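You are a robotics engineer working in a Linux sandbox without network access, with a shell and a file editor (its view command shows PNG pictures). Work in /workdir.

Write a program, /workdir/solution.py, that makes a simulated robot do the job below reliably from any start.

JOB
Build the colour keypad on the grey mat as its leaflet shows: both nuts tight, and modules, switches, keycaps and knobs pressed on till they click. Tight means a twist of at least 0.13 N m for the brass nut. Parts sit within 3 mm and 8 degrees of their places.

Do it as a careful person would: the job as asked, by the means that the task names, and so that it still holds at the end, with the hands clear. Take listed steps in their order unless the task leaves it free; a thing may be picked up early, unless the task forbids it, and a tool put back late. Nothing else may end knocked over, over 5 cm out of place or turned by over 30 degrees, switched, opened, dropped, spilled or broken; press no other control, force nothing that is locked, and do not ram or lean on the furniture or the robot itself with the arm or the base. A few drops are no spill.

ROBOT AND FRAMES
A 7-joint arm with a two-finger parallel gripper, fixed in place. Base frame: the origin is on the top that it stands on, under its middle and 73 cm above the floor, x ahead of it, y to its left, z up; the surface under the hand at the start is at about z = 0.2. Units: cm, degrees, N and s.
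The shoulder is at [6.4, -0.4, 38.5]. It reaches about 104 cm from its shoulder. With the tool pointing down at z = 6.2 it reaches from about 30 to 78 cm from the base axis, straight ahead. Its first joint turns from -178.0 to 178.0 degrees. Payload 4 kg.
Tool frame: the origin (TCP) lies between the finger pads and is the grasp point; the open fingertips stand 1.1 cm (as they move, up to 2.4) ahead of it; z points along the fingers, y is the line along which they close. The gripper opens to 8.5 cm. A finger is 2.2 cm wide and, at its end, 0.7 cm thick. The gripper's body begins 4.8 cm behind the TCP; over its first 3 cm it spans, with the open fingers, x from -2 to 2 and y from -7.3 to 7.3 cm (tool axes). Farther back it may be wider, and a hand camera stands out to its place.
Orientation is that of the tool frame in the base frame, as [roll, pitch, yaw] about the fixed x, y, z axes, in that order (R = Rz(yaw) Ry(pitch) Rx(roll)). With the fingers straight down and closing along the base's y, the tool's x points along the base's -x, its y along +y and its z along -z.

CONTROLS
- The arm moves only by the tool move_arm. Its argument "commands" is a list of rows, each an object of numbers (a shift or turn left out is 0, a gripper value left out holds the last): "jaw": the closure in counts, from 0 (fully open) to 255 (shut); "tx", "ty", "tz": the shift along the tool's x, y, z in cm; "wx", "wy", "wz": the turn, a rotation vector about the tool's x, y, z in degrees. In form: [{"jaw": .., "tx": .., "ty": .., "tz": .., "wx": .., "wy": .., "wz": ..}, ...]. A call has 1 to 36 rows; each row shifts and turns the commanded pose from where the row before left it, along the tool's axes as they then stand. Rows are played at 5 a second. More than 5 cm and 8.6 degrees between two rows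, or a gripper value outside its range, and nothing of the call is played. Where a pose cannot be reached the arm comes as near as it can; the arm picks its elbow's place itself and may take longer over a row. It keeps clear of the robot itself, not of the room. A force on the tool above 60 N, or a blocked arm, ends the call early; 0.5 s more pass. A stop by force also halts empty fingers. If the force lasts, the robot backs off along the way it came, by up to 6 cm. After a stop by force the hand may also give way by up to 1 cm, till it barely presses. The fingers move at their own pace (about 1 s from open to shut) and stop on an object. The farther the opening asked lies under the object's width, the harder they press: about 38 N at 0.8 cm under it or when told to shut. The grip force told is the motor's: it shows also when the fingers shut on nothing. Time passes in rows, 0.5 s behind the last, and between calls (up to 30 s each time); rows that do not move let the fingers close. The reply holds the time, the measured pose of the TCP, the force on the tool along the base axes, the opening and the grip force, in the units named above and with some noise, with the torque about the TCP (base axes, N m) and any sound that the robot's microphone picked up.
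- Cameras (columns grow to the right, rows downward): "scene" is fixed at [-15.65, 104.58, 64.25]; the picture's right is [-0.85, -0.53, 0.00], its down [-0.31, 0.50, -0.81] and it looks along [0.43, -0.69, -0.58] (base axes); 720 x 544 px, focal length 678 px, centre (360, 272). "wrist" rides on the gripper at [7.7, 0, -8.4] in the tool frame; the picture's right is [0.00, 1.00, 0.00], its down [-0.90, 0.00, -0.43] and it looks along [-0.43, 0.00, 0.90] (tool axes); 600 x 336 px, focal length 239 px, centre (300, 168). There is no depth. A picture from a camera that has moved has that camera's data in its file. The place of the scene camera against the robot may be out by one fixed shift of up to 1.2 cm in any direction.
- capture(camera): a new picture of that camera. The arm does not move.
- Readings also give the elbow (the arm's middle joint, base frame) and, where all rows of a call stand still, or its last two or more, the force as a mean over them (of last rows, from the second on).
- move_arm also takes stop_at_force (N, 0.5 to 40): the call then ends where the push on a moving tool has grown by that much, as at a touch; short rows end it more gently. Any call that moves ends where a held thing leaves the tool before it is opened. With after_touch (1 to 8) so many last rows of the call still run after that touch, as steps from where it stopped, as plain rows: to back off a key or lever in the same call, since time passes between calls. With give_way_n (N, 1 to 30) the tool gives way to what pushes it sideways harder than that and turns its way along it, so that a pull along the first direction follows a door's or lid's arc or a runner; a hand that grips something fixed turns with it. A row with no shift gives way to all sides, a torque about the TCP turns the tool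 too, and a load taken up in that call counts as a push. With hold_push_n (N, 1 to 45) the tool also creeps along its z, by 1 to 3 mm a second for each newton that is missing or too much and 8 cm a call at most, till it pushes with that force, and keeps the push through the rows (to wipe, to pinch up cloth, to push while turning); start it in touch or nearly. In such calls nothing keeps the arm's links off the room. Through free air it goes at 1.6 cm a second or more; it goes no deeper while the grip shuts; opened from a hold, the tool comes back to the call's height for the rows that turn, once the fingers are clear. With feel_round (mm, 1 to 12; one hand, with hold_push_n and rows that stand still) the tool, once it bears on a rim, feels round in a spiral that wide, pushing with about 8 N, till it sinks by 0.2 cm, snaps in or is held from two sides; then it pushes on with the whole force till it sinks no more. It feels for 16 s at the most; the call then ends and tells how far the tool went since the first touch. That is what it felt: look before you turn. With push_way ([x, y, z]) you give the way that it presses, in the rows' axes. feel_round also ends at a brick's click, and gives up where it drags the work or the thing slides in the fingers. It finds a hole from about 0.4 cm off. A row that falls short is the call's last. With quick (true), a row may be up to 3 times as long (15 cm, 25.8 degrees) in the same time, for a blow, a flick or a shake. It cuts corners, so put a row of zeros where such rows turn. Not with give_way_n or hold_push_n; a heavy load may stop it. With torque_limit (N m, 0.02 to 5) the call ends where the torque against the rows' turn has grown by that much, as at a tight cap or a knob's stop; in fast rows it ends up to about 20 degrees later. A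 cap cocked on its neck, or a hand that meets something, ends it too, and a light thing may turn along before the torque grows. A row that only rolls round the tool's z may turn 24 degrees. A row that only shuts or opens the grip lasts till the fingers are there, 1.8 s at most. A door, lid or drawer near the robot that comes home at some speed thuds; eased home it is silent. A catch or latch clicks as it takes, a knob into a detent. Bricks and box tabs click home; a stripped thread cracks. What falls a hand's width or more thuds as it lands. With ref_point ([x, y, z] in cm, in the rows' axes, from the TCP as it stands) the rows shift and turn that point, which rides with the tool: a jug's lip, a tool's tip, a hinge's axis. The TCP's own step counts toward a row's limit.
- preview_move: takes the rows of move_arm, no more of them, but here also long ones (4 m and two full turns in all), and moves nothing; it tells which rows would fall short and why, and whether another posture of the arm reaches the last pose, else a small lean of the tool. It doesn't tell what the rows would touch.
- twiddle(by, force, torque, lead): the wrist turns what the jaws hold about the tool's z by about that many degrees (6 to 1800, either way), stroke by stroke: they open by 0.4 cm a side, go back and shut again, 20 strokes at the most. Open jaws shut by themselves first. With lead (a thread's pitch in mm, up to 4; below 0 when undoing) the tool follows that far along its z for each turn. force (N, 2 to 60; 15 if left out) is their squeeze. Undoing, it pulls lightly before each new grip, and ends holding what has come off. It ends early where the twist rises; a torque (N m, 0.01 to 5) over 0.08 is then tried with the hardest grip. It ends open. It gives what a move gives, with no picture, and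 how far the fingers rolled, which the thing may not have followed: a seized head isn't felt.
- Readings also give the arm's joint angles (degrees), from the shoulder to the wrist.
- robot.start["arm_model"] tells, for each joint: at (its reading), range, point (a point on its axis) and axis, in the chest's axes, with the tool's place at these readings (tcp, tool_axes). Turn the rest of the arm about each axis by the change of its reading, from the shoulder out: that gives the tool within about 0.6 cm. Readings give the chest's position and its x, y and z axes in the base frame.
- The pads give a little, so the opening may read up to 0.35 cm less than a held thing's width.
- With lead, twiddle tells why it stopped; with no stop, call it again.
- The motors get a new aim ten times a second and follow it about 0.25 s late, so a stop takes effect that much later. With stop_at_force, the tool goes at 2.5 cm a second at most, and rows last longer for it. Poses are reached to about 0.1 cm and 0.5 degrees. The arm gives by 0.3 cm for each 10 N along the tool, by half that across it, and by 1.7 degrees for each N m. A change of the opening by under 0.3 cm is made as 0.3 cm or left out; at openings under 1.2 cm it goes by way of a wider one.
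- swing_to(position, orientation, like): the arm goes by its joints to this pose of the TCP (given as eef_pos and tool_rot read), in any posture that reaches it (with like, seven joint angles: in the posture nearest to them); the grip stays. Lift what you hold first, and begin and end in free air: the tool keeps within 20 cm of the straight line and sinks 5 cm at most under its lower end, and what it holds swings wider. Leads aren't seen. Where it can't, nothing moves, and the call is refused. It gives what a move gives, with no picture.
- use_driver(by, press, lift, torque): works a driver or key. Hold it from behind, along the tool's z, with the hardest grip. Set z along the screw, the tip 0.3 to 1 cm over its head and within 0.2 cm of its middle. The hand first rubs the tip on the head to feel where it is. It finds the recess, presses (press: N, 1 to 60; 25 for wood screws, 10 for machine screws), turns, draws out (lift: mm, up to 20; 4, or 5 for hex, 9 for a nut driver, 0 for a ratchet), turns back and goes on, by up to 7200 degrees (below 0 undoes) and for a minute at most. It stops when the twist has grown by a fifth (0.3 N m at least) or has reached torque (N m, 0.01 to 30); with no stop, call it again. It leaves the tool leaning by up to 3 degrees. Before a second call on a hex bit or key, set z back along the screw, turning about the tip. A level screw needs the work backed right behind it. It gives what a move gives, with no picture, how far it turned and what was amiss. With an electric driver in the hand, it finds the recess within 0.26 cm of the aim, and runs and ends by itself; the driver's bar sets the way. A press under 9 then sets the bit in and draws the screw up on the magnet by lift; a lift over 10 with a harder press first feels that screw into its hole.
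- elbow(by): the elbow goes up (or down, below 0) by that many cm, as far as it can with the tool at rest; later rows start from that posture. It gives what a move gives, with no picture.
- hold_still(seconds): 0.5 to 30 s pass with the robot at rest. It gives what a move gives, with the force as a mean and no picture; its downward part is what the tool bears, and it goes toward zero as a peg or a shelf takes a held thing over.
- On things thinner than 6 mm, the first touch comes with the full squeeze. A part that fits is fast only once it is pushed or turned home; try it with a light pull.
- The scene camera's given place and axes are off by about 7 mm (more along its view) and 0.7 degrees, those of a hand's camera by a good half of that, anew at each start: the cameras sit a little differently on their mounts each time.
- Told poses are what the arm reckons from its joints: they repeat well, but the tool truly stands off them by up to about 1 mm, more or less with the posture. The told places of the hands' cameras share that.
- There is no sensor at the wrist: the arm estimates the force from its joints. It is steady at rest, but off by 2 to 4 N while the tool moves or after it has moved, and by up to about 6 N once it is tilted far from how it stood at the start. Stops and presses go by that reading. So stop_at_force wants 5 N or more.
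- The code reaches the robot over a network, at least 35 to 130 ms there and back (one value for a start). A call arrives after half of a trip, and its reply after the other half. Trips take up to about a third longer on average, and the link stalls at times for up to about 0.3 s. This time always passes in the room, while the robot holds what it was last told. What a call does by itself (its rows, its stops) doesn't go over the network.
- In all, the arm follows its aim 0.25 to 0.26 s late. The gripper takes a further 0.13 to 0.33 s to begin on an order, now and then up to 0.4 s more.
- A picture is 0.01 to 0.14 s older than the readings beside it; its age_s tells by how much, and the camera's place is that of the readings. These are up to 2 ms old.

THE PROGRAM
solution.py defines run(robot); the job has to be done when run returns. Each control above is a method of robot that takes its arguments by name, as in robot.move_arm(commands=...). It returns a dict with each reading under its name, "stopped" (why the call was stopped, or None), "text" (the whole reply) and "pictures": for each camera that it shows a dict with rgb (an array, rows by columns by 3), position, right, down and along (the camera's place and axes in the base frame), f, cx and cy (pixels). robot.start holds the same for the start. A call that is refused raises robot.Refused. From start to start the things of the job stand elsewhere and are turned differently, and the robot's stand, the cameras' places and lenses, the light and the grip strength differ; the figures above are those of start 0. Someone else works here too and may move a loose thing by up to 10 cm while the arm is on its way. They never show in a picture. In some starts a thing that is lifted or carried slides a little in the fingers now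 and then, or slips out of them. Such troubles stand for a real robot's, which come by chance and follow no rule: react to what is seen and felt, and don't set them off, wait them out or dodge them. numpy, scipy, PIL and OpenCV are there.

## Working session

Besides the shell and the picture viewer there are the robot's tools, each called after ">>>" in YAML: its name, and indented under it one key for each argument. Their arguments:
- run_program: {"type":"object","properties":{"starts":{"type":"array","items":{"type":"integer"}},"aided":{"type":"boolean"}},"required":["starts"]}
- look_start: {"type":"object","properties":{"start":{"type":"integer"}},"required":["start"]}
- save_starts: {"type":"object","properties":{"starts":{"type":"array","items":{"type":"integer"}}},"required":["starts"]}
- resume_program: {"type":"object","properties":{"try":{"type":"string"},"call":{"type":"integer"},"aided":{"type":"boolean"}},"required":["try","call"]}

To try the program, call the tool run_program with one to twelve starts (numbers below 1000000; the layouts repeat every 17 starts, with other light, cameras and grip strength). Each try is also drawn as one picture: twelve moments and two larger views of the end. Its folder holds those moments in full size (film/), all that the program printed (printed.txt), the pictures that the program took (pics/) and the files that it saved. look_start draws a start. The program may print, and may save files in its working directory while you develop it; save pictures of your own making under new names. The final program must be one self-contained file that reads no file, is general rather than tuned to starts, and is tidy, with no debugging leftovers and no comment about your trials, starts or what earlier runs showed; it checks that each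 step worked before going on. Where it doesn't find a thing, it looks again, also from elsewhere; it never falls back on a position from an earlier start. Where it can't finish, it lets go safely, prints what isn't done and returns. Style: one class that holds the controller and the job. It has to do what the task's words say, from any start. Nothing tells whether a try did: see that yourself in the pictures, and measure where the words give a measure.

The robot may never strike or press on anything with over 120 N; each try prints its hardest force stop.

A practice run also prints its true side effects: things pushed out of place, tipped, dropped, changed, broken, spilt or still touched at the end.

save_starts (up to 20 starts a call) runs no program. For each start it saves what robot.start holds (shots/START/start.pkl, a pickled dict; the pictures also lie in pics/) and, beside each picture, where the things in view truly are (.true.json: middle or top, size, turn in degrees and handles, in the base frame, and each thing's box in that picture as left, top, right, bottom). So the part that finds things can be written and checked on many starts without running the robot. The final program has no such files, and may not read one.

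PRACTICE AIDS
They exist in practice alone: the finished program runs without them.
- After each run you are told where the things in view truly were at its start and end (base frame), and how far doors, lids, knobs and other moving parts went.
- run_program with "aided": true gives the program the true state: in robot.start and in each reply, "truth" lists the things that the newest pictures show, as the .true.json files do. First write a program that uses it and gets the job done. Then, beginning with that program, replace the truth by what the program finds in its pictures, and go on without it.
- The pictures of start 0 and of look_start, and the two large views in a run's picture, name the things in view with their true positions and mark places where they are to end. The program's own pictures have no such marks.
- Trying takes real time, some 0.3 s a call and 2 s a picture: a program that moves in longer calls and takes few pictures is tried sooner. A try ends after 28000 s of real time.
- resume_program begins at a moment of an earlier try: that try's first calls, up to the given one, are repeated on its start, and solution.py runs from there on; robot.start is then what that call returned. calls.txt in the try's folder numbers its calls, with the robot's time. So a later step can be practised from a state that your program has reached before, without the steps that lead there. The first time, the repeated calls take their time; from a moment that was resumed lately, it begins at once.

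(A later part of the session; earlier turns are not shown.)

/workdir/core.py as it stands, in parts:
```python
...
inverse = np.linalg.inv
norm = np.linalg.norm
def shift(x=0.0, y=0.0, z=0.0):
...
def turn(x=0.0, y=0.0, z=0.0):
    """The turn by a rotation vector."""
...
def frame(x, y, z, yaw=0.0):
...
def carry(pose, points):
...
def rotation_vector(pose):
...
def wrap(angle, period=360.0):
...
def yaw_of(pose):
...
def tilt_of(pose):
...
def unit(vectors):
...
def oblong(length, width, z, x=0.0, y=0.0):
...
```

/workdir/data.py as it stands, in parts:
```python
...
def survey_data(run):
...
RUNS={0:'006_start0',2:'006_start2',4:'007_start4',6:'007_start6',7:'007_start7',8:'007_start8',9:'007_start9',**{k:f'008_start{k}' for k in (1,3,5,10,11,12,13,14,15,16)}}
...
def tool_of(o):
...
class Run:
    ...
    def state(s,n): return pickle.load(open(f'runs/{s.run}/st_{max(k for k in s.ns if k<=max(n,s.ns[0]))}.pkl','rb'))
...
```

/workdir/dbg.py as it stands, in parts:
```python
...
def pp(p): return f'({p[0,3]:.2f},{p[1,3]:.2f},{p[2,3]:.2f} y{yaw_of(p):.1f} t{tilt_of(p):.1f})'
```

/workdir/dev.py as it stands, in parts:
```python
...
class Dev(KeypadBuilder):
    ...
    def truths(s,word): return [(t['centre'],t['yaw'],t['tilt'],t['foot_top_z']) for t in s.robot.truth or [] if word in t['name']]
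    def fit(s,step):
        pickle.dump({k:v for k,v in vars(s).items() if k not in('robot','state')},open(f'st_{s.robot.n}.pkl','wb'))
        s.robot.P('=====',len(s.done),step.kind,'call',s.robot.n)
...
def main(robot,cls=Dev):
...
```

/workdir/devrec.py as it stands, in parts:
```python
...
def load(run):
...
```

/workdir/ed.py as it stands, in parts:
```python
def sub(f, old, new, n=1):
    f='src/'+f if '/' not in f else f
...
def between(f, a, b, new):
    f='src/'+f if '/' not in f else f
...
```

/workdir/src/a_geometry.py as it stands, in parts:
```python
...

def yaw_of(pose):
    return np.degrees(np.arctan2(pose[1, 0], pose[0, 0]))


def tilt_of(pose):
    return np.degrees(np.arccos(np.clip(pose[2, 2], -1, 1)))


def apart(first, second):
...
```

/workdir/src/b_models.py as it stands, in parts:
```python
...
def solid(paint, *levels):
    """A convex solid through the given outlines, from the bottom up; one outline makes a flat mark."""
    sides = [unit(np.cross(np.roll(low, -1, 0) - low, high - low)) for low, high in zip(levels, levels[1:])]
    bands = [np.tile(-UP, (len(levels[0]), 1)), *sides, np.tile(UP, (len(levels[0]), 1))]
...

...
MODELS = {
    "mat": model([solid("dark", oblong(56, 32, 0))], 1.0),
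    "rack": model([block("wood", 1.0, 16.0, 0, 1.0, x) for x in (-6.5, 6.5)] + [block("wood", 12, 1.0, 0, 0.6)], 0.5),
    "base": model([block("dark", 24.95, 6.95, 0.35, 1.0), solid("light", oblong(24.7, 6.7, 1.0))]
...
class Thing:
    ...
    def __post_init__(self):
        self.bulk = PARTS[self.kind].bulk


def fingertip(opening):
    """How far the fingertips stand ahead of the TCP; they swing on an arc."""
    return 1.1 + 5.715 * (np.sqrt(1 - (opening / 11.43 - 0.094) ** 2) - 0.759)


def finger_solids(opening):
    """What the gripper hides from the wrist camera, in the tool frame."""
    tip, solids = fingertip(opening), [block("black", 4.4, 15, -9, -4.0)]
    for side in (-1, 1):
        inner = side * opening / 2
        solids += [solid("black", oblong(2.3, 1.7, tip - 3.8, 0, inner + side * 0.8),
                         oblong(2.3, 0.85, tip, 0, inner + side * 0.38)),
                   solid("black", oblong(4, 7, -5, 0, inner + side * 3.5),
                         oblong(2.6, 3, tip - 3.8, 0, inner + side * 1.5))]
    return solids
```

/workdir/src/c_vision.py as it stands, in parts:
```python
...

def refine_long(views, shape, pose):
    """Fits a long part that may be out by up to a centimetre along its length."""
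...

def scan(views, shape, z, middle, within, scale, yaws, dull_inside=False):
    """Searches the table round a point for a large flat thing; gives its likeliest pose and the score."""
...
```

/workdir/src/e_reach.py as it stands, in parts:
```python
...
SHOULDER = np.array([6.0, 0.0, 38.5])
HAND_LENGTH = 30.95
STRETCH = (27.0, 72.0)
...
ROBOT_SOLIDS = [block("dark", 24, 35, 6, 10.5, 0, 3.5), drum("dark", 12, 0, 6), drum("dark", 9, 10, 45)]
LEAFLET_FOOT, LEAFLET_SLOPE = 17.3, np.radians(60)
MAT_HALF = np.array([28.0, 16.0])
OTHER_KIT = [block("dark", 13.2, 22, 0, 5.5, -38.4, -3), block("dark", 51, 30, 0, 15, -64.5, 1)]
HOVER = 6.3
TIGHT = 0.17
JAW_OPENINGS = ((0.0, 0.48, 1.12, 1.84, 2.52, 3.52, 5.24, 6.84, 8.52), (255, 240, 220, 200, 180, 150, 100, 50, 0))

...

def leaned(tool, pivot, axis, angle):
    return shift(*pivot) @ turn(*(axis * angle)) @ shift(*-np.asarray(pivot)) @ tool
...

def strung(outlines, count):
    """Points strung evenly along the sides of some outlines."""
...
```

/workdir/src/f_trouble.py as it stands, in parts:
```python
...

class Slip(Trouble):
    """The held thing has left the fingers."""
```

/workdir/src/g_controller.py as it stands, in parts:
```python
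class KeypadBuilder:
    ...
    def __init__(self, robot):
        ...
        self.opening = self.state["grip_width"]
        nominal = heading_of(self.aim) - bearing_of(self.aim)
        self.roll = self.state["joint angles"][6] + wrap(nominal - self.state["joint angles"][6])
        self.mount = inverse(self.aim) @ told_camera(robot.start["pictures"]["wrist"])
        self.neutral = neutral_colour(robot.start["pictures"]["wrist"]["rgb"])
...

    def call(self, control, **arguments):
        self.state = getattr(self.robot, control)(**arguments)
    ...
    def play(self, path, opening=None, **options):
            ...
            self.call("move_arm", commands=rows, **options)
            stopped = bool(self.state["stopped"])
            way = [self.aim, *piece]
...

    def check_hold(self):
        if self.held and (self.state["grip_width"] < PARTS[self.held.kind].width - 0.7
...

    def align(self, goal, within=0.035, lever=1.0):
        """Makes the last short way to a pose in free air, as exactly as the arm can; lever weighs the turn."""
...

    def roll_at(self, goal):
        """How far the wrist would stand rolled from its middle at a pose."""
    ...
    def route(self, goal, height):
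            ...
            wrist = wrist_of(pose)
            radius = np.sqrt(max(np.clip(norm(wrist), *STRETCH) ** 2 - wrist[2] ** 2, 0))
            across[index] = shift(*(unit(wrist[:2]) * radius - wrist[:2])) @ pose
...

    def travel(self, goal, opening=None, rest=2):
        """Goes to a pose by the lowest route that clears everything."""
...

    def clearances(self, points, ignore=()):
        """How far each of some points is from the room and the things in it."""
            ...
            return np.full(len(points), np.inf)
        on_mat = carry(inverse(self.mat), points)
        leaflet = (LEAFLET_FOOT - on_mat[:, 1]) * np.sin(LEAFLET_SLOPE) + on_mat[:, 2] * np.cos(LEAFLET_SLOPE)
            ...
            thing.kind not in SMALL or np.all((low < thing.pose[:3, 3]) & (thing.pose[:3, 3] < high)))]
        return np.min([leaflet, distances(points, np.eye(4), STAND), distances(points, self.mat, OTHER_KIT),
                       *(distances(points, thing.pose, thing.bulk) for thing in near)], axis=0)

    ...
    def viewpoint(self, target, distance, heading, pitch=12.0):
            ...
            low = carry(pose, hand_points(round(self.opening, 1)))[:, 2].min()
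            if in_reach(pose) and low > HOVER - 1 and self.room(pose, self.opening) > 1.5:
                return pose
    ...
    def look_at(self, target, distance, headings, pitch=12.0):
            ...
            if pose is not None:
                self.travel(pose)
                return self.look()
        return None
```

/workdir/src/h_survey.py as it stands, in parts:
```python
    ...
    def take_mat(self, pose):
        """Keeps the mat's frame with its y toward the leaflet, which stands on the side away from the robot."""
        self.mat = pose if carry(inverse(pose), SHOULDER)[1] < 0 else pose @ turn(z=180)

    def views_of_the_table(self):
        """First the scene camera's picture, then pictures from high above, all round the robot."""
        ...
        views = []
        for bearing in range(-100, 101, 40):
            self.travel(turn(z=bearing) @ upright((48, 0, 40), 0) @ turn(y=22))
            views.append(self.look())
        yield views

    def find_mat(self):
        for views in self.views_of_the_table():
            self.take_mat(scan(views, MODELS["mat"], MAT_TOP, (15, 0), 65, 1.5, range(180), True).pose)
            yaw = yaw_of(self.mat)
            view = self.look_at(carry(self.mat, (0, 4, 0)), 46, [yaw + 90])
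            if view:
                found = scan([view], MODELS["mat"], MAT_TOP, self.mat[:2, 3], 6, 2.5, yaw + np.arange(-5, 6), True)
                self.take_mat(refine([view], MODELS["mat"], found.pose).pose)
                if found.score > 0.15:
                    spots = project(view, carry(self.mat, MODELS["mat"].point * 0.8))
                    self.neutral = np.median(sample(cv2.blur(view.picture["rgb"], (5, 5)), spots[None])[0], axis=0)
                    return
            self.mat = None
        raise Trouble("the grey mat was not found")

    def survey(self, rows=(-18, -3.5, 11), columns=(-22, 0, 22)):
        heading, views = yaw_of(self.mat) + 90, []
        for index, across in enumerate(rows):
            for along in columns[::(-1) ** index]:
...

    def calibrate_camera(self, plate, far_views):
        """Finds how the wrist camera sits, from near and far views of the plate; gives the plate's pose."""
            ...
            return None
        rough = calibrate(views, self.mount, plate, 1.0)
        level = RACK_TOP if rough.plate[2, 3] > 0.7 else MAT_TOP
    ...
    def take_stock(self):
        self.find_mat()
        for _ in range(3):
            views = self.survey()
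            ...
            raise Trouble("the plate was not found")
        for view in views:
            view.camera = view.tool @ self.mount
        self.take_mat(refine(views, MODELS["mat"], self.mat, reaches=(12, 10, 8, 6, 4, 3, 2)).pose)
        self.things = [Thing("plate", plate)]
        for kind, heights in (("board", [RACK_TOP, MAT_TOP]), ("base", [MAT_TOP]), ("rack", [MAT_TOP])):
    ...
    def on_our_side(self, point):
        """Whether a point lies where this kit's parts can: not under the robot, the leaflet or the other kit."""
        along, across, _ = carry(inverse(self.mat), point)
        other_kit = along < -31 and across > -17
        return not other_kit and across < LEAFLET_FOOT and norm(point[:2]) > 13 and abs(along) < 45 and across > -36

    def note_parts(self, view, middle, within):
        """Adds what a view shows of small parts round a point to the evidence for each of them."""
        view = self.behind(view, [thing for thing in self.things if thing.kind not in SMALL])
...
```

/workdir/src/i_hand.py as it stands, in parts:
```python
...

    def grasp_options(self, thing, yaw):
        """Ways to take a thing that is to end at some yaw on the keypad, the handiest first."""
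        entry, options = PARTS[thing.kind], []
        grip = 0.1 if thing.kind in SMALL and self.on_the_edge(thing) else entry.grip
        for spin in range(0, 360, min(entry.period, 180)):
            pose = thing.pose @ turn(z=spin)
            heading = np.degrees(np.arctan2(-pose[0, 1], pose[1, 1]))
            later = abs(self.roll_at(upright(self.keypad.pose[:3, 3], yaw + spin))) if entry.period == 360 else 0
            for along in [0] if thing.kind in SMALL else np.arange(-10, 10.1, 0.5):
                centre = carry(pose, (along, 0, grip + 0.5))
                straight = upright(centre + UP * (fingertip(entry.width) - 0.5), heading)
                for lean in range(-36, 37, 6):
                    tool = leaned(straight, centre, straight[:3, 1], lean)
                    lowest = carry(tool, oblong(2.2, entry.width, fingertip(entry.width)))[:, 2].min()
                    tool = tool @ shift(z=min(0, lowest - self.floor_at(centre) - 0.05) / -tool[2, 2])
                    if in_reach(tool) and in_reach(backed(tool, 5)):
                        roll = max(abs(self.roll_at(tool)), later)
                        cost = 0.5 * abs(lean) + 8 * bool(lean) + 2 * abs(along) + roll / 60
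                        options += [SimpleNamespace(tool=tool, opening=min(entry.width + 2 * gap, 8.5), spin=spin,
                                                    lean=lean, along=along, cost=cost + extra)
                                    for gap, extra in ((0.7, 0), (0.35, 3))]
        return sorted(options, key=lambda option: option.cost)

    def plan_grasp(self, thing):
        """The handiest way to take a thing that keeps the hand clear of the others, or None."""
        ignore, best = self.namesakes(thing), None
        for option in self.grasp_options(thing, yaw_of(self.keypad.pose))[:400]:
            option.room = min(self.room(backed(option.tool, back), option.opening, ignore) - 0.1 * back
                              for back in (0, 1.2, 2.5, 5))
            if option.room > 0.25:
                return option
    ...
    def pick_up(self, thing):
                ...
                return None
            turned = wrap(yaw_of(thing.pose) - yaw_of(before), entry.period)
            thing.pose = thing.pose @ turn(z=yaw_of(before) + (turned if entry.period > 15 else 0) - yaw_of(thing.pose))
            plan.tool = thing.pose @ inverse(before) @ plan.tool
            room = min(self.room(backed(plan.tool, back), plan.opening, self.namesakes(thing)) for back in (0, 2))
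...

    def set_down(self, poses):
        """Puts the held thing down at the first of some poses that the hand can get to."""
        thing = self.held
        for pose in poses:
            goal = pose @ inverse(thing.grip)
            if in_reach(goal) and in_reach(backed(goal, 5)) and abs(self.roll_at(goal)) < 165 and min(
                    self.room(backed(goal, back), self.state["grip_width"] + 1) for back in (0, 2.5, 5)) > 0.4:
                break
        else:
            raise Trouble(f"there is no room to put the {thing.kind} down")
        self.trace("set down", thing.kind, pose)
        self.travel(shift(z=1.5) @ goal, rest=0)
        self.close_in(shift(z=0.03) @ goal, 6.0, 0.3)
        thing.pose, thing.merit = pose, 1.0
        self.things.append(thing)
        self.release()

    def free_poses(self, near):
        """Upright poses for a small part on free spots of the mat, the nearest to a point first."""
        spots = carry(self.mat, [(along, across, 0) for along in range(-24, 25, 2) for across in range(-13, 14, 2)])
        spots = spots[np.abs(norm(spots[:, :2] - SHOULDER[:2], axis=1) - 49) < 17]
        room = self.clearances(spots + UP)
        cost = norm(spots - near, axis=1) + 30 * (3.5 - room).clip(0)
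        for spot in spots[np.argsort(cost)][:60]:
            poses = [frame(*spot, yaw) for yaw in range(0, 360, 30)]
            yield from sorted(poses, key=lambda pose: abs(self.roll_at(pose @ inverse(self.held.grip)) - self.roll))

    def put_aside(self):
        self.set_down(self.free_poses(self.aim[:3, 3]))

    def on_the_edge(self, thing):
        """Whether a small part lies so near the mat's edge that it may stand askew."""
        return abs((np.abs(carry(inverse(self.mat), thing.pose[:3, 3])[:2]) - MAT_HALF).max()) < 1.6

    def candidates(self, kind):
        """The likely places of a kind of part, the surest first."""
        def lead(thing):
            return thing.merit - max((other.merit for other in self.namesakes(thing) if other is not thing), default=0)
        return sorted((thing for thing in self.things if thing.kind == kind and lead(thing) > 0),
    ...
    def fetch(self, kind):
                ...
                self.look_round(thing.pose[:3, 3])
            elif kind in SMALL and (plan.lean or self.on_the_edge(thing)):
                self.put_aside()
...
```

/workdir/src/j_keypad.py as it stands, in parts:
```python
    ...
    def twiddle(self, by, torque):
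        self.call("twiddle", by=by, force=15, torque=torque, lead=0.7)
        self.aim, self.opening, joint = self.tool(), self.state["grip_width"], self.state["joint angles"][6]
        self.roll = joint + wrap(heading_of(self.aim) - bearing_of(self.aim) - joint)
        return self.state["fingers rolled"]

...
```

View /workdir/v/a.png

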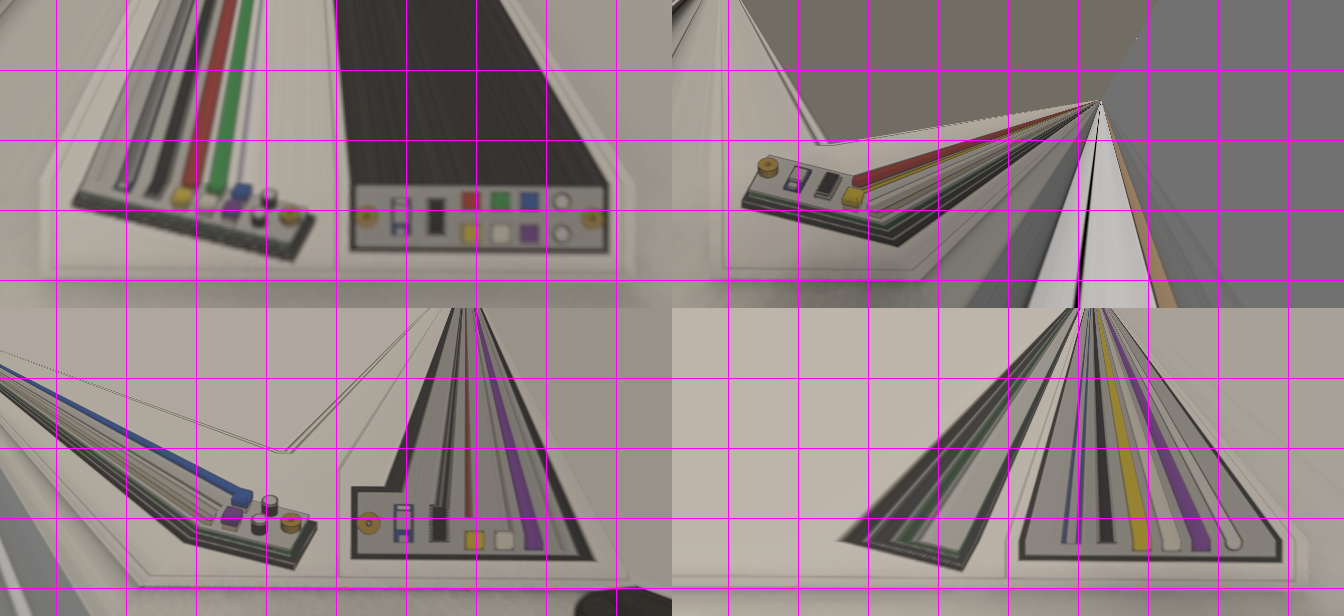

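```bash
cd /workdir && rm -rf src_v2 && cp -r src src_v2 && cat > p1.py <<'E'
from ed import *
# ---- models
sub('b_models.py','''    "rack": model(''','''    "leaflet": model([solid("dark", oblong(18.55, 5.2, 0, 10.3, 4.6))], 0.3),
    "rack": model(''')
# ---- vision
between('c_vision.py','def refine_long','def scan','''def refine_long(views, shape, pose, along=0.8, across=0.0):
    """Fits a long thing that may be out by so much along and across its length."""
    fits = [refine(views, shape, pose @ shift(x, y)) for x, y in product(
        *(np.arange(-slack, slack + 0.01, 0.4) for slack in (along, across)))]
    return refine(views, shape, max(fits, key=lambda fit: fit.support).pose)


''')
between('c_vision.py','def calibrate',None,'''def plate_in_view(view, plate):
    """The plate's pose in the camera's own frame, however far the camera's told place is out."""
    fits = [refine([view], MODELS["plate"], plate @ shift(*offset), (9, 9, 2, 3, 3, 9), (8, 6, 4, 3, 2, 1.5))
            for offset in product((0, -0.6, 0.6, -1.2, 1.2), (-0.5, 0.5), (-0.5, 0.5))]
    return inverse(view.camera) @ max(fits, key=lambda fit: fit.support).pose


def calibrate(views, mount, plate, height_doubt, guides=None):
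    """Fits the wrist camera's place on the tool, and the plate's pose, to views of the plate.

    guides are the plate's poses in each camera's frame; they lead the first steps.
    """
    doubt = np.array([1, 1, 1, 0.6, 0.6, 0.6, 9, 9, height_doubt, 1e-3, 1e-3, 3])
    total = np.zeros(12)
    for count, reach in enumerate((4, 4, 4, 3, 2, 2, 1.5, 1.5)):
        normal, demand, supports = np.eye(12), -total, []
        for index, view in enumerate(views):
            view.camera = view.tool @ mount
            edges = edge_equations(view, MODELS["plate"], plate, reach)
            supports.append(edges.borne.sum() / edges.weight.sum() if edges else 0.0)
            if edges:
                if guides and count < 2:
                    led = project(view, carry(view.camera @ guides[index] @ inverse(plate), edges.point))
                    edges.offset, edges.trust = np.sum((led - edges.pixel) * edges.normal, 1), edges.weight / 10
                of_camera = -motion_rows(edges, view.camera[:3, 3]) @ np.kron(np.eye(2), view.tool[:3, :3])
                rows = np.c_[of_camera, motion_rows(edges, plate[:3, 3])] * doubt
                normal += (rows.T * edges.trust) @ rows
                demand = demand + (rows.T * edges.trust) @ edges.offset
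        step = np.linalg.solve(normal, demand)
        total += step
        mount, plate = nudged(mount, (step * doubt)[:6]), nudged(plate, (step * doubt)[6:])
    return SimpleNamespace(mount=mount, plate=plate, support=min(supports))


''')
# ---- room
sub('e_reach.py','HAND_LENGTH = 30.95','UPPER_ARM, FOREARM, HAND_LENGTH = 42.1, 31.4, 30.95')
sub('e_reach.py','LEAFLET_FOOT, LEAFLET_SLOPE = 17.3, np.radians(60)\n','''LEAFLET = shift(0, 17.8, -MAT_TOP) @ turn(x=60)
LEAFLET_BULK = [block("dark", 42.6, 33, -30, 0.2, 0, 15.5)]
OTHER_LEAFLET = [block("dark", 50, 36, -30, 0.8, -59, 16)]
''')
sub('e_reach.py','''def leaned(''','''def natural_joints(tool, roll):
    """Roughly the joint angles for a tool pose with the elbow straight up and the forearm unturned."""
    wrist = wrist_of(tool)
    elbow = np.arccos(np.clip((wrist @ wrist - UPPER_ARM ** 2 - FOREARM ** 2) / (2 * UPPER_ARM * FOREARM), -1, 1))
    shoulder = np.arctan2(norm(wrist[:2]), wrist[2]) - np.arctan2(
        FOREARM * np.sin(elbow), UPPER_ARM + FOREARM * np.cos(elbow))
    hand = np.pi - np.arctan2(tool[:2, 2] @ unit(wrist[:2]), -tool[2, 2])
    return np.degrees([0, shoulder, 0, elbow, 0, hand - shoulder - elbow, 0]) + [bearing_of(tool), 0, 0, 0, 0, 0, roll]


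def lean_of(tool):
    return 180 - tilt_of(tool)


def leaned(''')
# ---- controller
sub('g_controller.py','''        nominal = heading_of(self.aim) - bearing_of(self.aim)
        self.roll = self.state["joint angles"][6] + wrap(nominal - self.state["joint angles"][6])
''','')
sub('g_controller.py','        self.mat = None\n','        self.mat = None\n        self.leaflet = None\n')
sub('g_controller.py','''    def call(self''','''    @property
    def roll(self):
        """How far the wrist stands rolled from its middle."""
        joints, tool = self.state["joint angles"], self.tool()
        return joints[4] + joints[6] + wrap(heading_of(tool) - bearing_of(tool) - joints[4] - joints[6])

    def call(self''')
between('g_controller.py','            stopped = bool(','    def check_hold','''            stopped = self.state["stopped"] or any("out of reach" in name for name in self.state)
            if "hold_push_n" in options or norm(self.tool()[:3, 3] - piece[-1][:3, 3]) > 1.0 and not stopped:
                self.aim = self.tool()
            elif stopped:
                on_line = "row's line" in self.state["text"]
                self.aim = nearest_on([self.aim, *piece], self.tool()) if on_line else self.tool()
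            else:
                self.aim = piece[-1]
            self.check_hold()
            if stopped:
                return False
        return True

''')
between('g_controller.py','    def align(','    def roll_at','''    def swing(self, goal, like):
        """Goes by the joints to a pose, in the posture nearest to some joint angles; tells whether it could."""
        try:
            self.call("swing_to", position=goal[:3, 3].tolist(), like=[float(angle) for angle in like],
                      orientation=Rotation.from_matrix(goal[:3, :3]).as_euler("xyz", degrees=True).tolist())
        except self.robot.Refused:
            return False
        self.aim = self.tool() if self.state["stopped"] else goal
        self.check_hold()
        return not self.state["stopped"]

    def align(self, goal, within=0.035, lever=1.0):
        """Makes the last short way to a pose in free air, as exactly as the arm can; lever weighs the turn."""
        for _ in range(2):
            self.swing(goal, self.state["joint angles"])
            error = inverse(goal) @ self.tool()
            if norm(error[:2, 3]) + lever * abs(error[1, 0]) < within:
                break

    def rise_to(self, height):
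        self.glide(shift(z=max(0.0, height - self.aim[2, 3])) @ self.aim)

    def untwist(self):
        """Turns the elbow and the forearm back where they have drifted round."""
        joints = self.state["joint angles"]
        if max(abs(joints[2]), abs(joints[4])) > 48 and lean_of(self.aim) < 20:
            self.rise_to(HOVER + 7)
            self.swing(self.aim, natural_joints(self.aim, np.clip(self.roll, -170, 170)))

    def regroup(self):
        """Brings the arm from wherever it has stuck to an easy posture over the mat."""
        self.glide(backed(self.aim, 2))
        self.rise_to(HOVER + 12)
        home = upright(carry(self.mat, (0, -3, 24)), 0)
        home = upright(home[:3, 3], bearing_of(home))
        self.swing(home, natural_joints(home, 0))

''')
sub('g_controller.py','''            radius = np.sqrt(max(np.clip(norm(wrist), *STRETCH) ** 2 - wrist[2] ** 2, 0))''',
'''            radius = np.sqrt(max(np.clip(norm(wrist), *STRETCH) ** 2 - wrist[2] ** 2, 20 ** 2))''')
between('g_controller.py','    def travel(','    def clearances','''    def clear_route(self, goal, opening):
        """The lowest route to a pose that clears everything."""
        lowest = HOVER + fingertip(opening) * min(-goal[2, 2], -self.aim[2, 2])
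        routes = []
        for height in (lowest, lowest + 4, lowest + 9, lowest + 16):
            path = self.route(goal, height)
            room = min((self.room(pose, self.opening) for pose in path if pose[2, 3] > lowest - 0.01), default=9)
            routes.append((room, path))
            if room > 1.0:
                break
        return max(routes, key=lambda entry: entry[0])[1]

    def safe_stretch(self, path):
        """How many poses of a path can be played before a straight wrist might flip over."""
        rolls = np.unwrap([heading_of(pose) - bearing_of(pose) for pose in [self.aim, *path]], period=360)
        straight = [abs(natural_joints(pose, 0)[5]) < 28 for pose in path]
        rolled = np.cumsum(np.abs(np.diff(rolls)) * straight)
        return len(path) if not path or rolled[-1] < 80 else max(1, np.searchsorted(rolled, 65))

    def travel(self, goal, opening=None, rest=2):
        """Goes to a pose through free air."""
        stops = 0
        for _ in range(10):
            self.untwist()
            path = self.clear_route(goal, self.state["grip_width"] if opening is None else opening)
            count = self.safe_stretch(path)
            if not self.play(path[:count] + [goal] * (rest if count == len(path) else 0), opening):
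                self.trace("STUCK", self.state["text"][:200])
                self.regroup()
                stops += 1
            elif count == len(path):
                return
            if stops > 1:
                break
        raise Trouble("the arm could not get where it had to")

''')
between('g_controller.py','        on_mat = carry(inverse(self.mat), points)','        low, high','')
sub('g_controller.py','''        return np.min([leaflet, distances(points, np.eye(4), STAND), distances(points, self.mat, OTHER_KIT),
                       *(distances(points, thing.pose, thing.bulk) for thing in near)], axis=0)''',
'''        return np.min([distances(points, pose, solids) for pose, solids in
                       self.fixtures() + [(thing.pose, thing.bulk) for thing in near]], axis=0)''')
sub('g_controller.py','    def clearances(','''    def fixtures(self):
        """The robot's stand, the leaflet, and the kit next door with its leaflet."""
        return [(np.eye(4), STAND), (self.leaflet, LEAFLET_BULK), (self.mat, OTHER_KIT),
                (self.mat @ LEAFLET, OTHER_LEAFLET)]

    def clearances(''')
sub('g_controller.py','''            if in_reach(pose) and low > HOVER - 1 and self.room(pose, self.opening) > 1.5:''',
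'''            if 30 < norm(wrist_of(pose)) < 71 and low > HOVER - 1 and self.room(pose, self.opening) > 1.5:''')
sub('g_controller.py','''                self.travel(pose)
                return self.look()
''','''                try:
                    self.travel(pose)
                except Stuck:
                    continue
                return self.look()
''')
sub('g_controller.py','raise Trouble("the arm could not get where it had to")','raise Stuck("the arm could not get where it had to")')
sub('f_trouble.py','class Slip','''class Stuck(Trouble):
    """The arm cannot get to a pose."""


class Slip''')
sub('j_keypad.py','''        self.aim, self.opening, joint = self.tool(), self.state["grip_width"], self.state["joint angles"][6]
        self.roll = joint + wrap(heading_of(self.aim) - bearing_of(self.aim) - joint)
''','''        self.aim, self.opening = self.tool(), self.state["grip_width"]
''')
# ---- survey
sub('h_survey.py','''else pose @ turn(z=180)
''','''else pose @ turn(z=180)
        self.leaflet = self.mat @ LEAFLET
''')
between('h_survey.py','        for bearing in range(-100','    def survey','''        for bearing in range(-100, 101, 40):
            pose = turn(z=bearing) @ upright((48, 0, 40), 0) @ turn(y=22)
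            if self.swing(pose, natural_joints(pose, 0)):
                views.append(self.look())
        yield views

    def find_mat(self):
        """Finds the mat, takes its grey as the neutral colour, and gives a view of all of it."""
        for views in self.views_of_the_table():
            self.take_mat(scan(views, MODELS["mat"], MAT_TOP, (15, 0), 65, 1.5, range(180), True).pose)
            yaw = yaw_of(self.mat)
            if view := self.look_at(carry(self.mat, (0, 6, 0)), 46, [yaw + 90]):
                spots = project(view, carry(self.mat, MODELS["mat"].point * 0.8))
                self.neutral = np.median(sample(cv2.blur(view.picture["rgb"], (5, 5)), spots[None])[0], axis=0)
                view = self.look()
                found = scan([view], MODELS["mat"], MAT_TOP, self.mat[:2, 3], 6, 2.5, yaw + np.arange(-5, 6), True)
                self.take_mat(refine([view], MODELS["mat"], found.pose).pose)
                if found.score > 0.15:
                    return view
            self.mat = None
        raise Trouble("the grey mat was not found")

''')
sub('h_survey.py','rough = calibrate(views, self.mount, plate, 1.0)','rough = calibrate(views, self.mount, plate, 1.0, [plate_in_view(view, plate) for view in views])')
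sub('h_survey.py','        self.find_mat()\n','        overview = self.find_mat()\n')
sub('h_survey.py','''        for view in views:
            view.camera = view.tool @ self.mount
        self.take_mat(refine(views, MODELS["mat"], self.mat, reaches=(12, 10, 8, 6, 4, 3, 2)).pose)
''','''        for view in [overview, *views]:
            view.camera = view.tool @ self.mount
        self.take_mat(refine_long([overview], MODELS["mat"], self.mat, 1.6, 1.2).pose)
        self.take_mat(refine(views, MODELS["mat"], self.mat).pose)
        self.leaflet = refine_long([overview, *views], MODELS["leaflet"], self.leaflet, 4.4, 0.8).pose
''')
between('h_survey.py','        along, across, _ = carry','    def note_parts','''        along, across, _ = carry(inverse(self.mat), point)
        other_kit = along < -31 and -17 < across < 17
        leaflets = min(distances([point], pose, solids)[0] for pose, solids in self.fixtures()[1::2]) < 0.3
        return not other_kit and not leaflets and norm(point[:2]) > 13 and abs(along) < 45 and -36 < across < 28

''')
E
python p1.py && ./build.sh && cat > t_mat.py <<'E'
from data import *
import sys,glob
for k in map(int,sys.argv[1:]):
    S=survey_data(RUNS[k]); V=S['V']; mat=S['mat']
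    t0=time.time()
    m=refine_long(V[:1],MODELS['mat'],mat@shift(1,-.7),1.6,1.2); m2=refine(V[1:10],MODELS['mat'],m.pose)
    l=refine_long(V[:10],MODELS['leaflet'],m2.pose@LEAFLET,4.4,.8)
    print(k,pp(inverse(mat)@m.pose),f'{m.support:.2f}',pp(inverse(mat)@m2.pose),f'{m2.support:.2f}','leaf',pp(inverse(m2.pose)@l.pose),f'{l.support:.2f} {time.time()-t0:.1f}s')
E
export OMP_NUM_THREADS=1; python t_mat.py 0 1 2 3 4 5 6 7 8 > /tmp/a & python t_mat.py 9 10 11 12 13 14 15 16 >/tmp/b; wait; cat /tmp/a /tmp/b
```

```text
0 (-0.61,0.18,0.00 y0.2 t0.0) 0.52 (-0.56,-0.01,-0.00 y-0.0 t0.0) 0.44 leaf (-1.18,17.33,-0.55 y2.1 t60.0) 0.36 1.9s
1 (-0.92,-0.05,-0.00 y0.2 t0.0) 0.60 (-1.03,0.01,-0.00 y-0.0 t0.0) 0.53 leaf (1.59,17.54,-0.20 y0.1 t60.0) 0.73 2.6s
2 (-0.03,0.15,0.00 y0.2 t0.0) 0.50 (0.01,0.01,-0.00 y0.0 t0.0) 0.35 leaf (3.47,17.32,-0.89 y-0.2 t60.0) 0.37 1.7s
3 (0.00,0.04,-0.00 y0.1 t0.0) 0.51 (0.00,-0.01,-0.00 y-0.0 t0.0) 0.36 leaf (1.20,18.06,-0.55 y1.0 t60.0) 0.86 2.4s
4 (-1.03,0.14,-0.00 y-0.2 t0.0) 0.51 (-1.10,-0.01,-0.00 y-0.0 t0.0) 0.47 leaf (1.00,17.14,-0.89 y-0.2 t60.0) 0.40 1.3s
5 (-1.15,0.07,-0.00 y0.0 t0.0) 0.50 (-1.12,-0.01,-0.00 y-0.0 t0.0) 0.49 leaf (-2.57,17.18,-0.89 y-0.7 t60.0) 0.57 2.4s
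6 (-1.14,-0.03,-0.00 y0.1 t0.0) 0.57 (-1.05,0.00,-0.00 y-0.0 t0.0) 0.31 leaf (-0.80,17.14,-0.89 y-0.9 t60.0) 0.41 2.3s
7 (-0.06,0.18,-0.00 y0.3 t0.0) 0.50 (0.01,0.01,-0.00 y-0.0 t0.0) 0.28 leaf (1.13,17.81,-0.55 y0.0 t60.0) 0.42 1.6s
8 (-0.05,0.18,-0.00 y0.1 t0.0) 0.51 (0.01,-0.01,-0.00 y-0.0 t0.0) 0.35 leaf (-1.31,17.10,-0.55 y1.0 t60.0) 0.40 1.9s
9 (-1.04,0.10,-0.00 y-0.1 t0.0) 0.50 (-1.10,-0.00,-0.00 y-0.0 t0.0) 0.51 leaf (0.39,17.53,-0.55 y-0.0 t60.0) 0.42 2.0s
10 (-0.02,-0.01,-0.00 y0.1 t0.0) 0.56 (0.00,0.00,-0.00 y-0.0 t0.0) 0.48 leaf (-2.11,17.32,-0.89 y0.8 t60.0) 0.60 2.4s
11 (0.15,0.05,-0.00 y0.0 t0.0) 0.47 (-0.02,-0.01,-0.00 y-0.0 t0.0) 0.30 leaf (-0.58,17.56,-0.55 y-0.0 t60.0) 0.74 2.3s
12 (0.12,0.10,-0.00 y0.2 t0.0) 0.49 (-0.02,-0.01,-0.00 y-0.0 t0.0) 0.29 leaf (2.38,17.96,0.15 y-0.4 t60.0) 0.48 2.4s
13 (0.14,0.04,-0.00 y0.2 t0.0) 0.50 (-0.03,-0.00,-0.00 y-0.0 t0.0) 0.26 leaf (-0.65,17.51,-0.55 y0.1 t60.0) 0.52 2.3s
14 (-1.07,0.06,-0.00 y-0.0 t0.0) 0.55 (-1.09,-0.01,-0.00 y-0.0 t0.0) 0.52 leaf (-1.74,18.00,0.49 y-0.5 t60.0) 0.20 2.3s
15 (1.19,0.08,-0.00 y0.1 t0.0) 0.49 (1.12,-0.01,-0.00 y-0.0 t0.0) 0.41 leaf (0.73,16.94,-0.89 y1.1 t60.0) 0.59 2.4s
16 (0.01,0.07,-0.00 y0.1 t0.0) 0.50 (0.00,-0.01,-0.00 y-0.0 t0.0) 0.41 leaf (-0.68,17.48,-0.55 y0.1 t60.0) 0.57 2.4s
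```

```bash
cd /workdir && cat > p2.py <<'E'
from ed import *
sub('b_models.py','oblong(56, 32, 0)','oblong(55, 32, 0)')
sub('e_reach.py','MAT_HALF = np.array([28.0, 16.0])','MAT_HALF = np.array([27.5, 16.0])')
sub('b_models.py','oblong(18.55, 5.2, 0, 10.3, 4.6)','oblong(18.55, 5.2, 0, 10.3, 4.4)')
sub('c_vision.py','''    fits = [refine(views, shape, pose @ shift(x, y)) for x, y in product(
''','''    level = turn(z=yaw_of(pose))
    fits = [refine(views, shape, shift(*carry(level, (x, y, 0))) @ pose) for x, y in product(
''')
E
python p2.py; ./build.sh; sed -i 's/print(k,pp/f=refine(V[:10],MODELS["leaflet"],l.pose,(9,9,1,3,.1,3)); print(k,pp/; s/{time.time()-t0:.1f}s/{pp(inverse(m2.pose)@f.pose)} {f.support:.2f}/' t_mat.py; export OMP_NUM_THREADS=1; python t_mat.py 0 1 2 3 4 5 6 7 8 > /tmp/a & python t_mat.py 9 10 11 12 13 14 15 16 >/tmp/b; wait; cat /tmp/a /tmp/b
cat > t_b18.py <<'E'
from data import *
L=load('runs/019_start18'); st=L[0][2]
mount=inverse(tool_of(st))@told_camera(st['pictures']['wrist']); neutral=np.array([116.86,118.78,122.36])
def V(i,m):
    t=tool_of(L[i-1][2]); w=make_view(L[i][2]['pictures']['wrist'],t@m,neutral); w.blockers=[(t,finger_solids(8.5))]; w.tool=t; return w
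plate=frame(41.34,-47.7,1.2,-90.1)
for I in ((22,24,26,28),(48,50,52,54)):
    near=[V(i,mount) for i in I]
    r=calibrate(near,mount,plate,1.0,[plate_in_view(v,plate) for v in near]); print(r.support,pp(r.plate),(r.mount-mount)[:3,3],rotation_vector(inverse(mount)@r.mount))
    q=calibrate(near,r.mount,shift(z=1.2-r.plate[2,3])@r.plate,1e-3); print(q.support,pp(q.plate),(q.mount-mount)[:3,3],rotation_vector(inverse(mount)@q.mount))
views=[V(i,q.mount) for i in range(30,47,2)]
f=scan(views,OUTLINES['base'],.2,(30.7,-48.5),36,3.5,range(0,180,2)); print(f.score,pp(f.pose))
b=refine_long(views,MODELS['base'],f.pose); print(pp(b.pose),b.support)
E
python t_b18.py
```

```text
0 (-0.10,0.18,-0.00 y0.2 t0.0) 0.83 (-0.02,-0.01,-0.00 y-0.0 t0.0) 0.61 leaf (-1.63,16.36,-0.20 y2.0 t60.0) 0.35 (-1.60,16.51,-0.74 y1.6 t60.0) 0.53
1 (-0.39,-0.04,-0.00 y0.2 t0.0) 0.89 (-0.52,0.01,-0.00 y-0.0 t0.0) 0.79 leaf (1.10,17.70,-0.20 y0.0 t60.0) 0.69 (1.18,17.86,-0.67 y-0.6 t60.0) 0.77
2 (-0.59,0.14,-0.00 y0.2 t0.0) 0.73 (-0.56,0.00,-0.00 y-0.0 t0.0) 0.48 leaf (3.98,17.27,-0.20 y-0.2 t60.0) 0.29 (3.86,16.94,0.86 y-0.3 t60.2) 0.34
3 (-0.55,0.04,-0.00 y0.1 t0.0) 0.81 (-0.56,-0.01,-0.00 y-0.0 t0.0) 0.57 leaf (1.73,18.11,-0.20 y0.9 t60.0) 0.88 (1.77,18.19,-0.44 y0.8 t60.0) 0.86
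4 (-0.49,0.13,-0.00 y-0.2 t0.0) 0.90 (-0.56,-0.01,-0.00 y0.0 t0.0) 0.68 leaf (0.90,17.06,-0.20 y-0.2 t60.0) 0.26 (0.92,17.08,-0.23 y-0.5 t60.6) 0.28
5 (-0.58,0.07,-0.00 y0.0 t0.0) 0.80 (-0.57,-0.01,-0.00 y-0.0 t0.0) 0.65 leaf (-3.20,17.11,-0.20 y-0.7 t60.0) 0.65 (-3.20,17.23,-0.46 y-0.7 t61.1) 0.65
6 (-0.60,-0.03,-0.00 y0.1 t0.0) 0.74 (-0.48,0.00,-0.00 y-0.0 t0.0) 0.58 leaf (-0.99,17.08,-0.20 y-0.9 t60.0) 0.34 (-1.01,17.11,-0.29 y-1.0 t60.3) 0.34
7 (0.49,0.19,-0.00 y0.3 t0.0) 0.77 (0.61,0.01,-0.00 y-0.0 t0.0) 0.46 leaf (1.43,17.85,-0.20 y0.0 t60.0) 0.44 (1.40,17.84,-0.18 y0.0 t60.0) 0.47
8 (0.48,0.18,-0.00 y0.2 t0.0) 0.83 (0.55,-0.01,-0.00 y0.0 t0.0) 0.62 leaf (-1.21,17.15,-0.20 y1.0 t60.0) 0.37 (-1.23,17.15,-0.21 y1.1 t60.2) 0.36
9 (-0.48,0.10,-0.00 y-0.1 t0.0) 0.88 (-0.57,-0.00,-0.00 y-0.0 t0.0) 0.72 leaf (-4.43,17.58,-0.20 y-0.0 t60.0) 0.32 (-4.51,17.63,-0.36 y0.4 t60.0) 0.38
10 (-0.56,-0.01,-0.00 y0.1 t0.0) 0.81 (-0.53,0.00,-0.00 y-0.0 t0.0) 0.71 leaf (-1.61,17.24,-0.20 y0.8 t60.0) 0.51 (-1.53,17.41,-0.71 y0.1 t60.0) 0.59
11 (-0.47,0.05,-0.00 y0.0 t0.0) 0.62 (-0.60,-0.01,-0.00 y0.0 t0.0) 0.53 leaf (-0.03,17.60,-0.20 y-0.0 t60.0) 0.75 (0.01,17.69,-0.43 y-0.0 t60.6) 0.75
12 (-0.45,0.10,-0.00 y0.2 t0.0) 0.77 (-0.57,-0.01,-0.00 y-0.0 t0.0) 0.54 leaf (3.03,18.26,-0.20 y-0.4 t60.0) 0.53 (3.28,18.71,-1.33 y-1.3 t60.0) 0.57
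13 (-0.44,0.04,-0.00 y0.2 t0.0) 0.72 (-0.63,-0.00,-0.00 y-0.0 t0.0) 0.62 leaf (-0.07,17.55,-0.20 y0.1 t60.0) 0.52 (-0.12,17.26,0.53 y0.5 t59.0) 0.63
14 (-0.53,0.06,-0.00 y-0.0 t0.0) 0.87 (-0.55,-0.01,-0.00 y-0.0 t0.0) 0.75 leaf (-2.34,18.42,-0.20 y-0.4 t60.0) 0.24 (-2.26,18.20,0.41 y-1.0 t60.0) 0.20
15 (0.61,0.08,-0.00 y0.1 t0.0) 0.81 (0.56,-0.01,-0.00 y-0.0 t0.0) 0.63 leaf (1.20,16.86,-0.20 y1.2 t60.0) 0.63 (1.26,16.99,-0.59 y1.1 t60.0) 0.65
16 (-0.55,0.07,-0.00 y0.1 t0.0) 0.83 (-0.57,-0.01,-0.00 y-0.0 t0.0) 0.62 leaf (-0.13,17.52,-0.20 y0.1 t60.0) 0.55 (-0.09,17.69,-0.66 y-0.1 t60.7) 0.65
0.6270623927445631 (41.33,-46.96,1.18 y-90.0 t0.0) [-0.06 -0.12 -0.68] [ 0.55 -0.6   0.27]
0.6282134491800798 (41.33,-46.96,1.20 y-89.9 t0.0) [-0.07 -0.11 -0.7 ] [ 0.57 -0.61  0.23]
0.6285473939213901 (41.33,-46.98,1.22 y-89.9 t0.0) [-0.06 -0.14 -0.72] [ 0.58 -0.47  0.24]
0.6273672121542542 (41.33,-46.98,1.20 y-89.9 t0.0) [-0.08 -0.14 -0.71] [ 0.64 -0.49  0.29]
0.5361814231158168 (20.99,-46.79,0.20 y90.0 t0.0)
(21.08,-46.92,0.20 y90.0 t0.0) 0.5332645899110005
```

```bash
cd /workdir && cat > p3.py <<'E'
from ed import *
sub('a_geometry.py','''def yaw_of(pose):
    return np.degrees(np.arctan2(pose[1, 0], pose[0, 0]))
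''','''def yaw_of(pose):
    return np.degrees(np.arctan2(-pose[0, 1], pose[1, 1]))


def tip_of(pose):
    """How far a pose is tipped about its own y axis."""
    return np.degrees(np.arctan2(-pose[2, 0], pose[2, 2]))
''')
sub('b_models.py','''        self.bulk = PARTS[self.kind].bulk
''','''        self.bulk = PARTS[self.kind].bulk

    @property
    def middle(self):
        return middle_of(self.kind, self.pose)

    @property
    def toppled(self):
        return tilt_of(self.pose) > 5


def middle_of(kind, pose):
    return carry(pose, (MODELS[kind].low + MODELS[kind].high) / 2)


def resting(kind, spot, yaw, tip=0.0):
    """The pose of a small part that is tipped about its y axis and stands on a spot."""
    pose = turn(z=yaw) @ turn(y=tip)
    return shift(*(spot - np.append(middle_of(kind, pose)[:2], carry(pose, MODELS[kind].corners)[:, 2].min()))) @ pose


def nearest_twin(kind, pose, other):
    """Of the poses in which a part looks the same, the one that is turned most like another."""
    twins = [pose @ turn(z=spin) for spin in range(0, 360, PARTS[kind].period)]
    return max(twins, key=lambda twin: twin[:3, 1] @ other[:3, 1])
''')
sub('e_reach.py','TIGHT = 0.17\n','LEANS = (-40, 60)\nTIGHT = 0.17\n')
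sub('e_reach.py','def strung(','''def righting_cost(tip, lean):
    """How awkward it is to take a toppled part at some lean of the hand, and then to tip it up by one side."""
    afters = [lean + tip] if abs(tip) < 135 else [lean - 90, lean + 90]
    return min(1.5 * abs(after - np.clip(after, *LEANS)) + (lean ** 2 + after ** 2) / 200 for after in afters)


def finger_depth(tool, opening):
    """The height of the fingertips' lowest corner."""
    return carry(tool, oblong(2.2, opening + 1.4, fingertip(opening)))[:, 2].min()


def strung(''')
between('i_hand.py','    def grasp_options','    def plan_grasp','''    def grasp_options(self, thing, yaw):
        """Ways to take a thing that is to end at some yaw on the keypad, the handiest first."""
        entry, small, options = PARTS[thing.kind], thing.kind in SMALL, []
        grip = 0.1 if small and self.on_the_edge(thing) else entry.grip
        for spin in range(0, 360, min(entry.period, 180)):
            pose = thing.pose @ turn(z=spin)
            if small and abs(pose[2, 1]) > 0.1:
                continue
            later = abs(self.roll_at(upright(self.keypad.pose[:3, 3], yaw + spin))) if entry.period == 360 else 0
            for along in [0] if small else np.arange(-10, 10.1, 0.5):
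                centre = thing.middle if small and thing.toppled else carry(pose, (along, 0, grip + 0.5))
                straight = upright(centre + UP * (fingertip(entry.width) - 0.5), yaw_of(pose))
                for lean in range(LEANS[0], LEANS[1] + 1, 5) if small else range(-30, 31, 5):
                    tool = leaned(straight, centre, straight[:3, 1], lean)
                    sunk = self.floor_at(centre) + 0.05 - finger_depth(tool, entry.width)
                    tool = backed(tool, max(0, sunk) / -tool[2, 2])
                    if not in_reach(tool) or not in_reach(backed(tool, 5)):
                        continue
                    roll = abs(self.roll_at(tool))
                    if small and thing.toppled:
                        cost = righting_cost(tip_of(pose), lean) + roll / 10
                    else:
                        cost = 0.5 * abs(lean) + 8 * bool(lean) + 2 * abs(along) + max(roll, later) / 60
                    if roll < 190 - 1.5 * abs(lean):
                        options += [SimpleNamespace(tool=tool, opening=min(entry.width + 2 * gap, 8.5), spin=spin,
                                                    lean=lean, along=along, cost=cost + extra)
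                                    for gap, extra in ((0.7, 0), (0.35, 3))]
        return sorted(options, key=lambda option: option.cost)

''')
sub('i_hand.py','''            turned = wrap(yaw_of(thing.pose) - yaw_of(before), entry.period)
            thing.pose = thing.pose @ turn(z=yaw_of(before) + (turned if entry.period > 15 else 0) - yaw_of(thing.pose))
''','''            thing.pose = nearest_twin(thing.kind, thing.pose, before)
''')
sub('i_hand.py','''abs(yaw_of(inverse(before) @ thing.pose)) < 8 \\''','''norm(rotation_vector(inverse(before) @ thing.pose)) < 8 \\''')
between('i_hand.py','    def set_down','    def on_the_edge','''    def set_down(self, poses):
        """Puts the held thing down at the first of some poses that the hand can get to."""
        thing, width = self.held, self.state["grip_width"]
        for pose in poses:
            goal = pose @ inverse(thing.grip)
            goal = shift(z=max(0.03, self.floor_at(pose[:3, 3]) + 0.05 - finger_depth(goal, width))) @ goal
            ways = [shift(z=1.5) @ goal] + [backed(goal, back) for back in (0, 2.5, 5)]
            if all(map(in_reach, ways)) and abs(self.roll_at(goal)) < 165 - 1.5 * lean_of(goal) and all(
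                    self.room(way, width + 1) > 0.4 for way in ways):
                break
        else:
            raise Trouble(f"there is no room to put the {thing.kind} down")
        self.trace("set down", thing.kind, pose, lean_of(goal))
        self.travel(ways[0], rest=0)
        self.close_in(goal, 6.0 + lean_of(goal) / 15, 0.3)
        thing.pose, thing.merit = pose, 1.0
        self.things.append(thing)
        self.release()

    def free_poses(self, tips):
        """Poses for the held part on free spots of the mat, by its tip first and then by nearness to the hand."""
        thing = self.held
        spots = carry(self.mat, [(along, across, 0) for along in range(-24, 25, 2) for across in range(-13, 14, 2)])
        radii, room = norm(spots[:, :2] - SHOULDER[:2], axis=1), self.clearances(spots + UP)
        cost = norm(spots - self.aim[:3, 3], axis=1) + 30 * (3.5 - room).clip(0) + 99 * (np.abs(radii - 49) > 17)
        for tip in tips:
            tool = turn(y=tip) @ inverse(thing.grip)
            if tool[2, 2] < 0 and LEANS[0] - 1 < np.degrees(np.arcsin(tool[2, 0])) < LEANS[1] + 1:
                roomy = (3 * np.abs(radii - 48) + 10 * (7 - room).clip(0)) * (abs(tip) > 45)
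                for spot in spots[np.argsort(cost + roomy)][:60]:
                    poses = [resting(thing.kind, spot, yaw, tip) for yaw in range(0, 360, 20)]
                    yield from sorted(poses, key=lambda pose: abs(self.roll_at(pose @ inverse(thing.grip))))[:8]

    def put_aside(self):
        """Puts the held small part down as nearly upright as the hand can."""
        self.set_down(self.free_poses((0, 10, -10, 20, -20, 90, -90, 105, -105, 180)))

''')
sub('i_hand.py','carry(inverse(self.mat), thing.pose[:3, 3])[:2]','carry(inverse(self.mat), thing.middle)[:2]')
sub('i_hand.py','(plan.lean or self.on_the_edge(thing))','(plan.lean or thing.toppled or self.on_the_edge(thing))')
E
python p3.py && ./build.sh && cat > exp7.py <<'E'
from dev import *
class X(Dev):
    force=None; blind=False
    def grasp_options(s,thing,yaw):
        o=super().grasp_options(thing,yaw)
        return o if s.force is None else sorted([a for a in o if s.force(thing,a)],key=lambda a:abs(s.roll_at(a.tool)))
    def check_place(s,thing,view):
        return True if s.blind else super().check_place(thing,view)
    def photos(s,thing,label):
        p=thing.middle; radial=np.degrees(np.arctan2(p[1],p[0]-6))
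        for h in (-60,60):
            s.look_at(np.append(p[:2],0),19,[radial+h,radial+h+180]); s.trace('PHOTO',s.robot.n,label,thing.kind,thing.pose,s.truths({'switch':'switch ','red':'red','nut':'nut'}.get(thing.kind,thing.kind)))
    def flip(s,thing,to):
        want=0 if to==90 else -90
        s.force=lambda t,a: a.lean in(-40,-35) and abs(tip_of(t.pose@turn(z=a.spin))-want)<5
        plan=s.pick_up(thing); s.force=None
        if not plan: raise Trouble('no pick')
        s.set_down(s.free_poses((-to,to)))
    def build(s):
        s.take_stock(); s.keypad=s.find('base')
        s.trace('leaflet',inverse(s.mat)@s.leaflet)
        for kind in s.kinds:
            for _ in range(2):
                pickle.dump({k:v for k,v in vars(s).items() if k not in('robot','state','force')},open(f'st_{s.robot.n}.pkl','wb'))
                try:
                    s.blind=False; thing=s.find(kind)
                    s.force=None
                    if not s.pick_up(thing): raise Trouble('no first pick')
                    s.set_down(p for p in s.free_poses((0,)) if abs(norm(p[:2,3]-[6,0])-46)<5 and s.clearances(p[None,:3,3]+UP)[0]>4)
                    s.flip(thing,90); s.photos(thing,90); s.blind=True
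                    s.flip(thing,180); s.photos(thing,180)
                    thing.merit=-1; thing.kind='white'; thing.pose=frame(*thing.middle[:2],.2); thing.merit=.01
                    break
                except Trouble as e:
                    s.trace('TROUBLE',e); s.force=None
                    if s.held and not isinstance(e,Slip): s.put_aside()
                    s.held=None
        s.survey()
        pickle.dump({k:v for k,v in vars(s).items() if k not in('robot','state','force')},open(f'st_{s.robot.n}.pkl','wb'))
E
cat > solution.py <<'E'
import sys; sys.path.insert(0,'/workdir')
def run(robot):
    import exp7,dev
    exp7.X.kinds=['nut','radio','screen','switch','red','knob']
    dev.main(robot,exp7.X)
E
```

```text
(no output)
```

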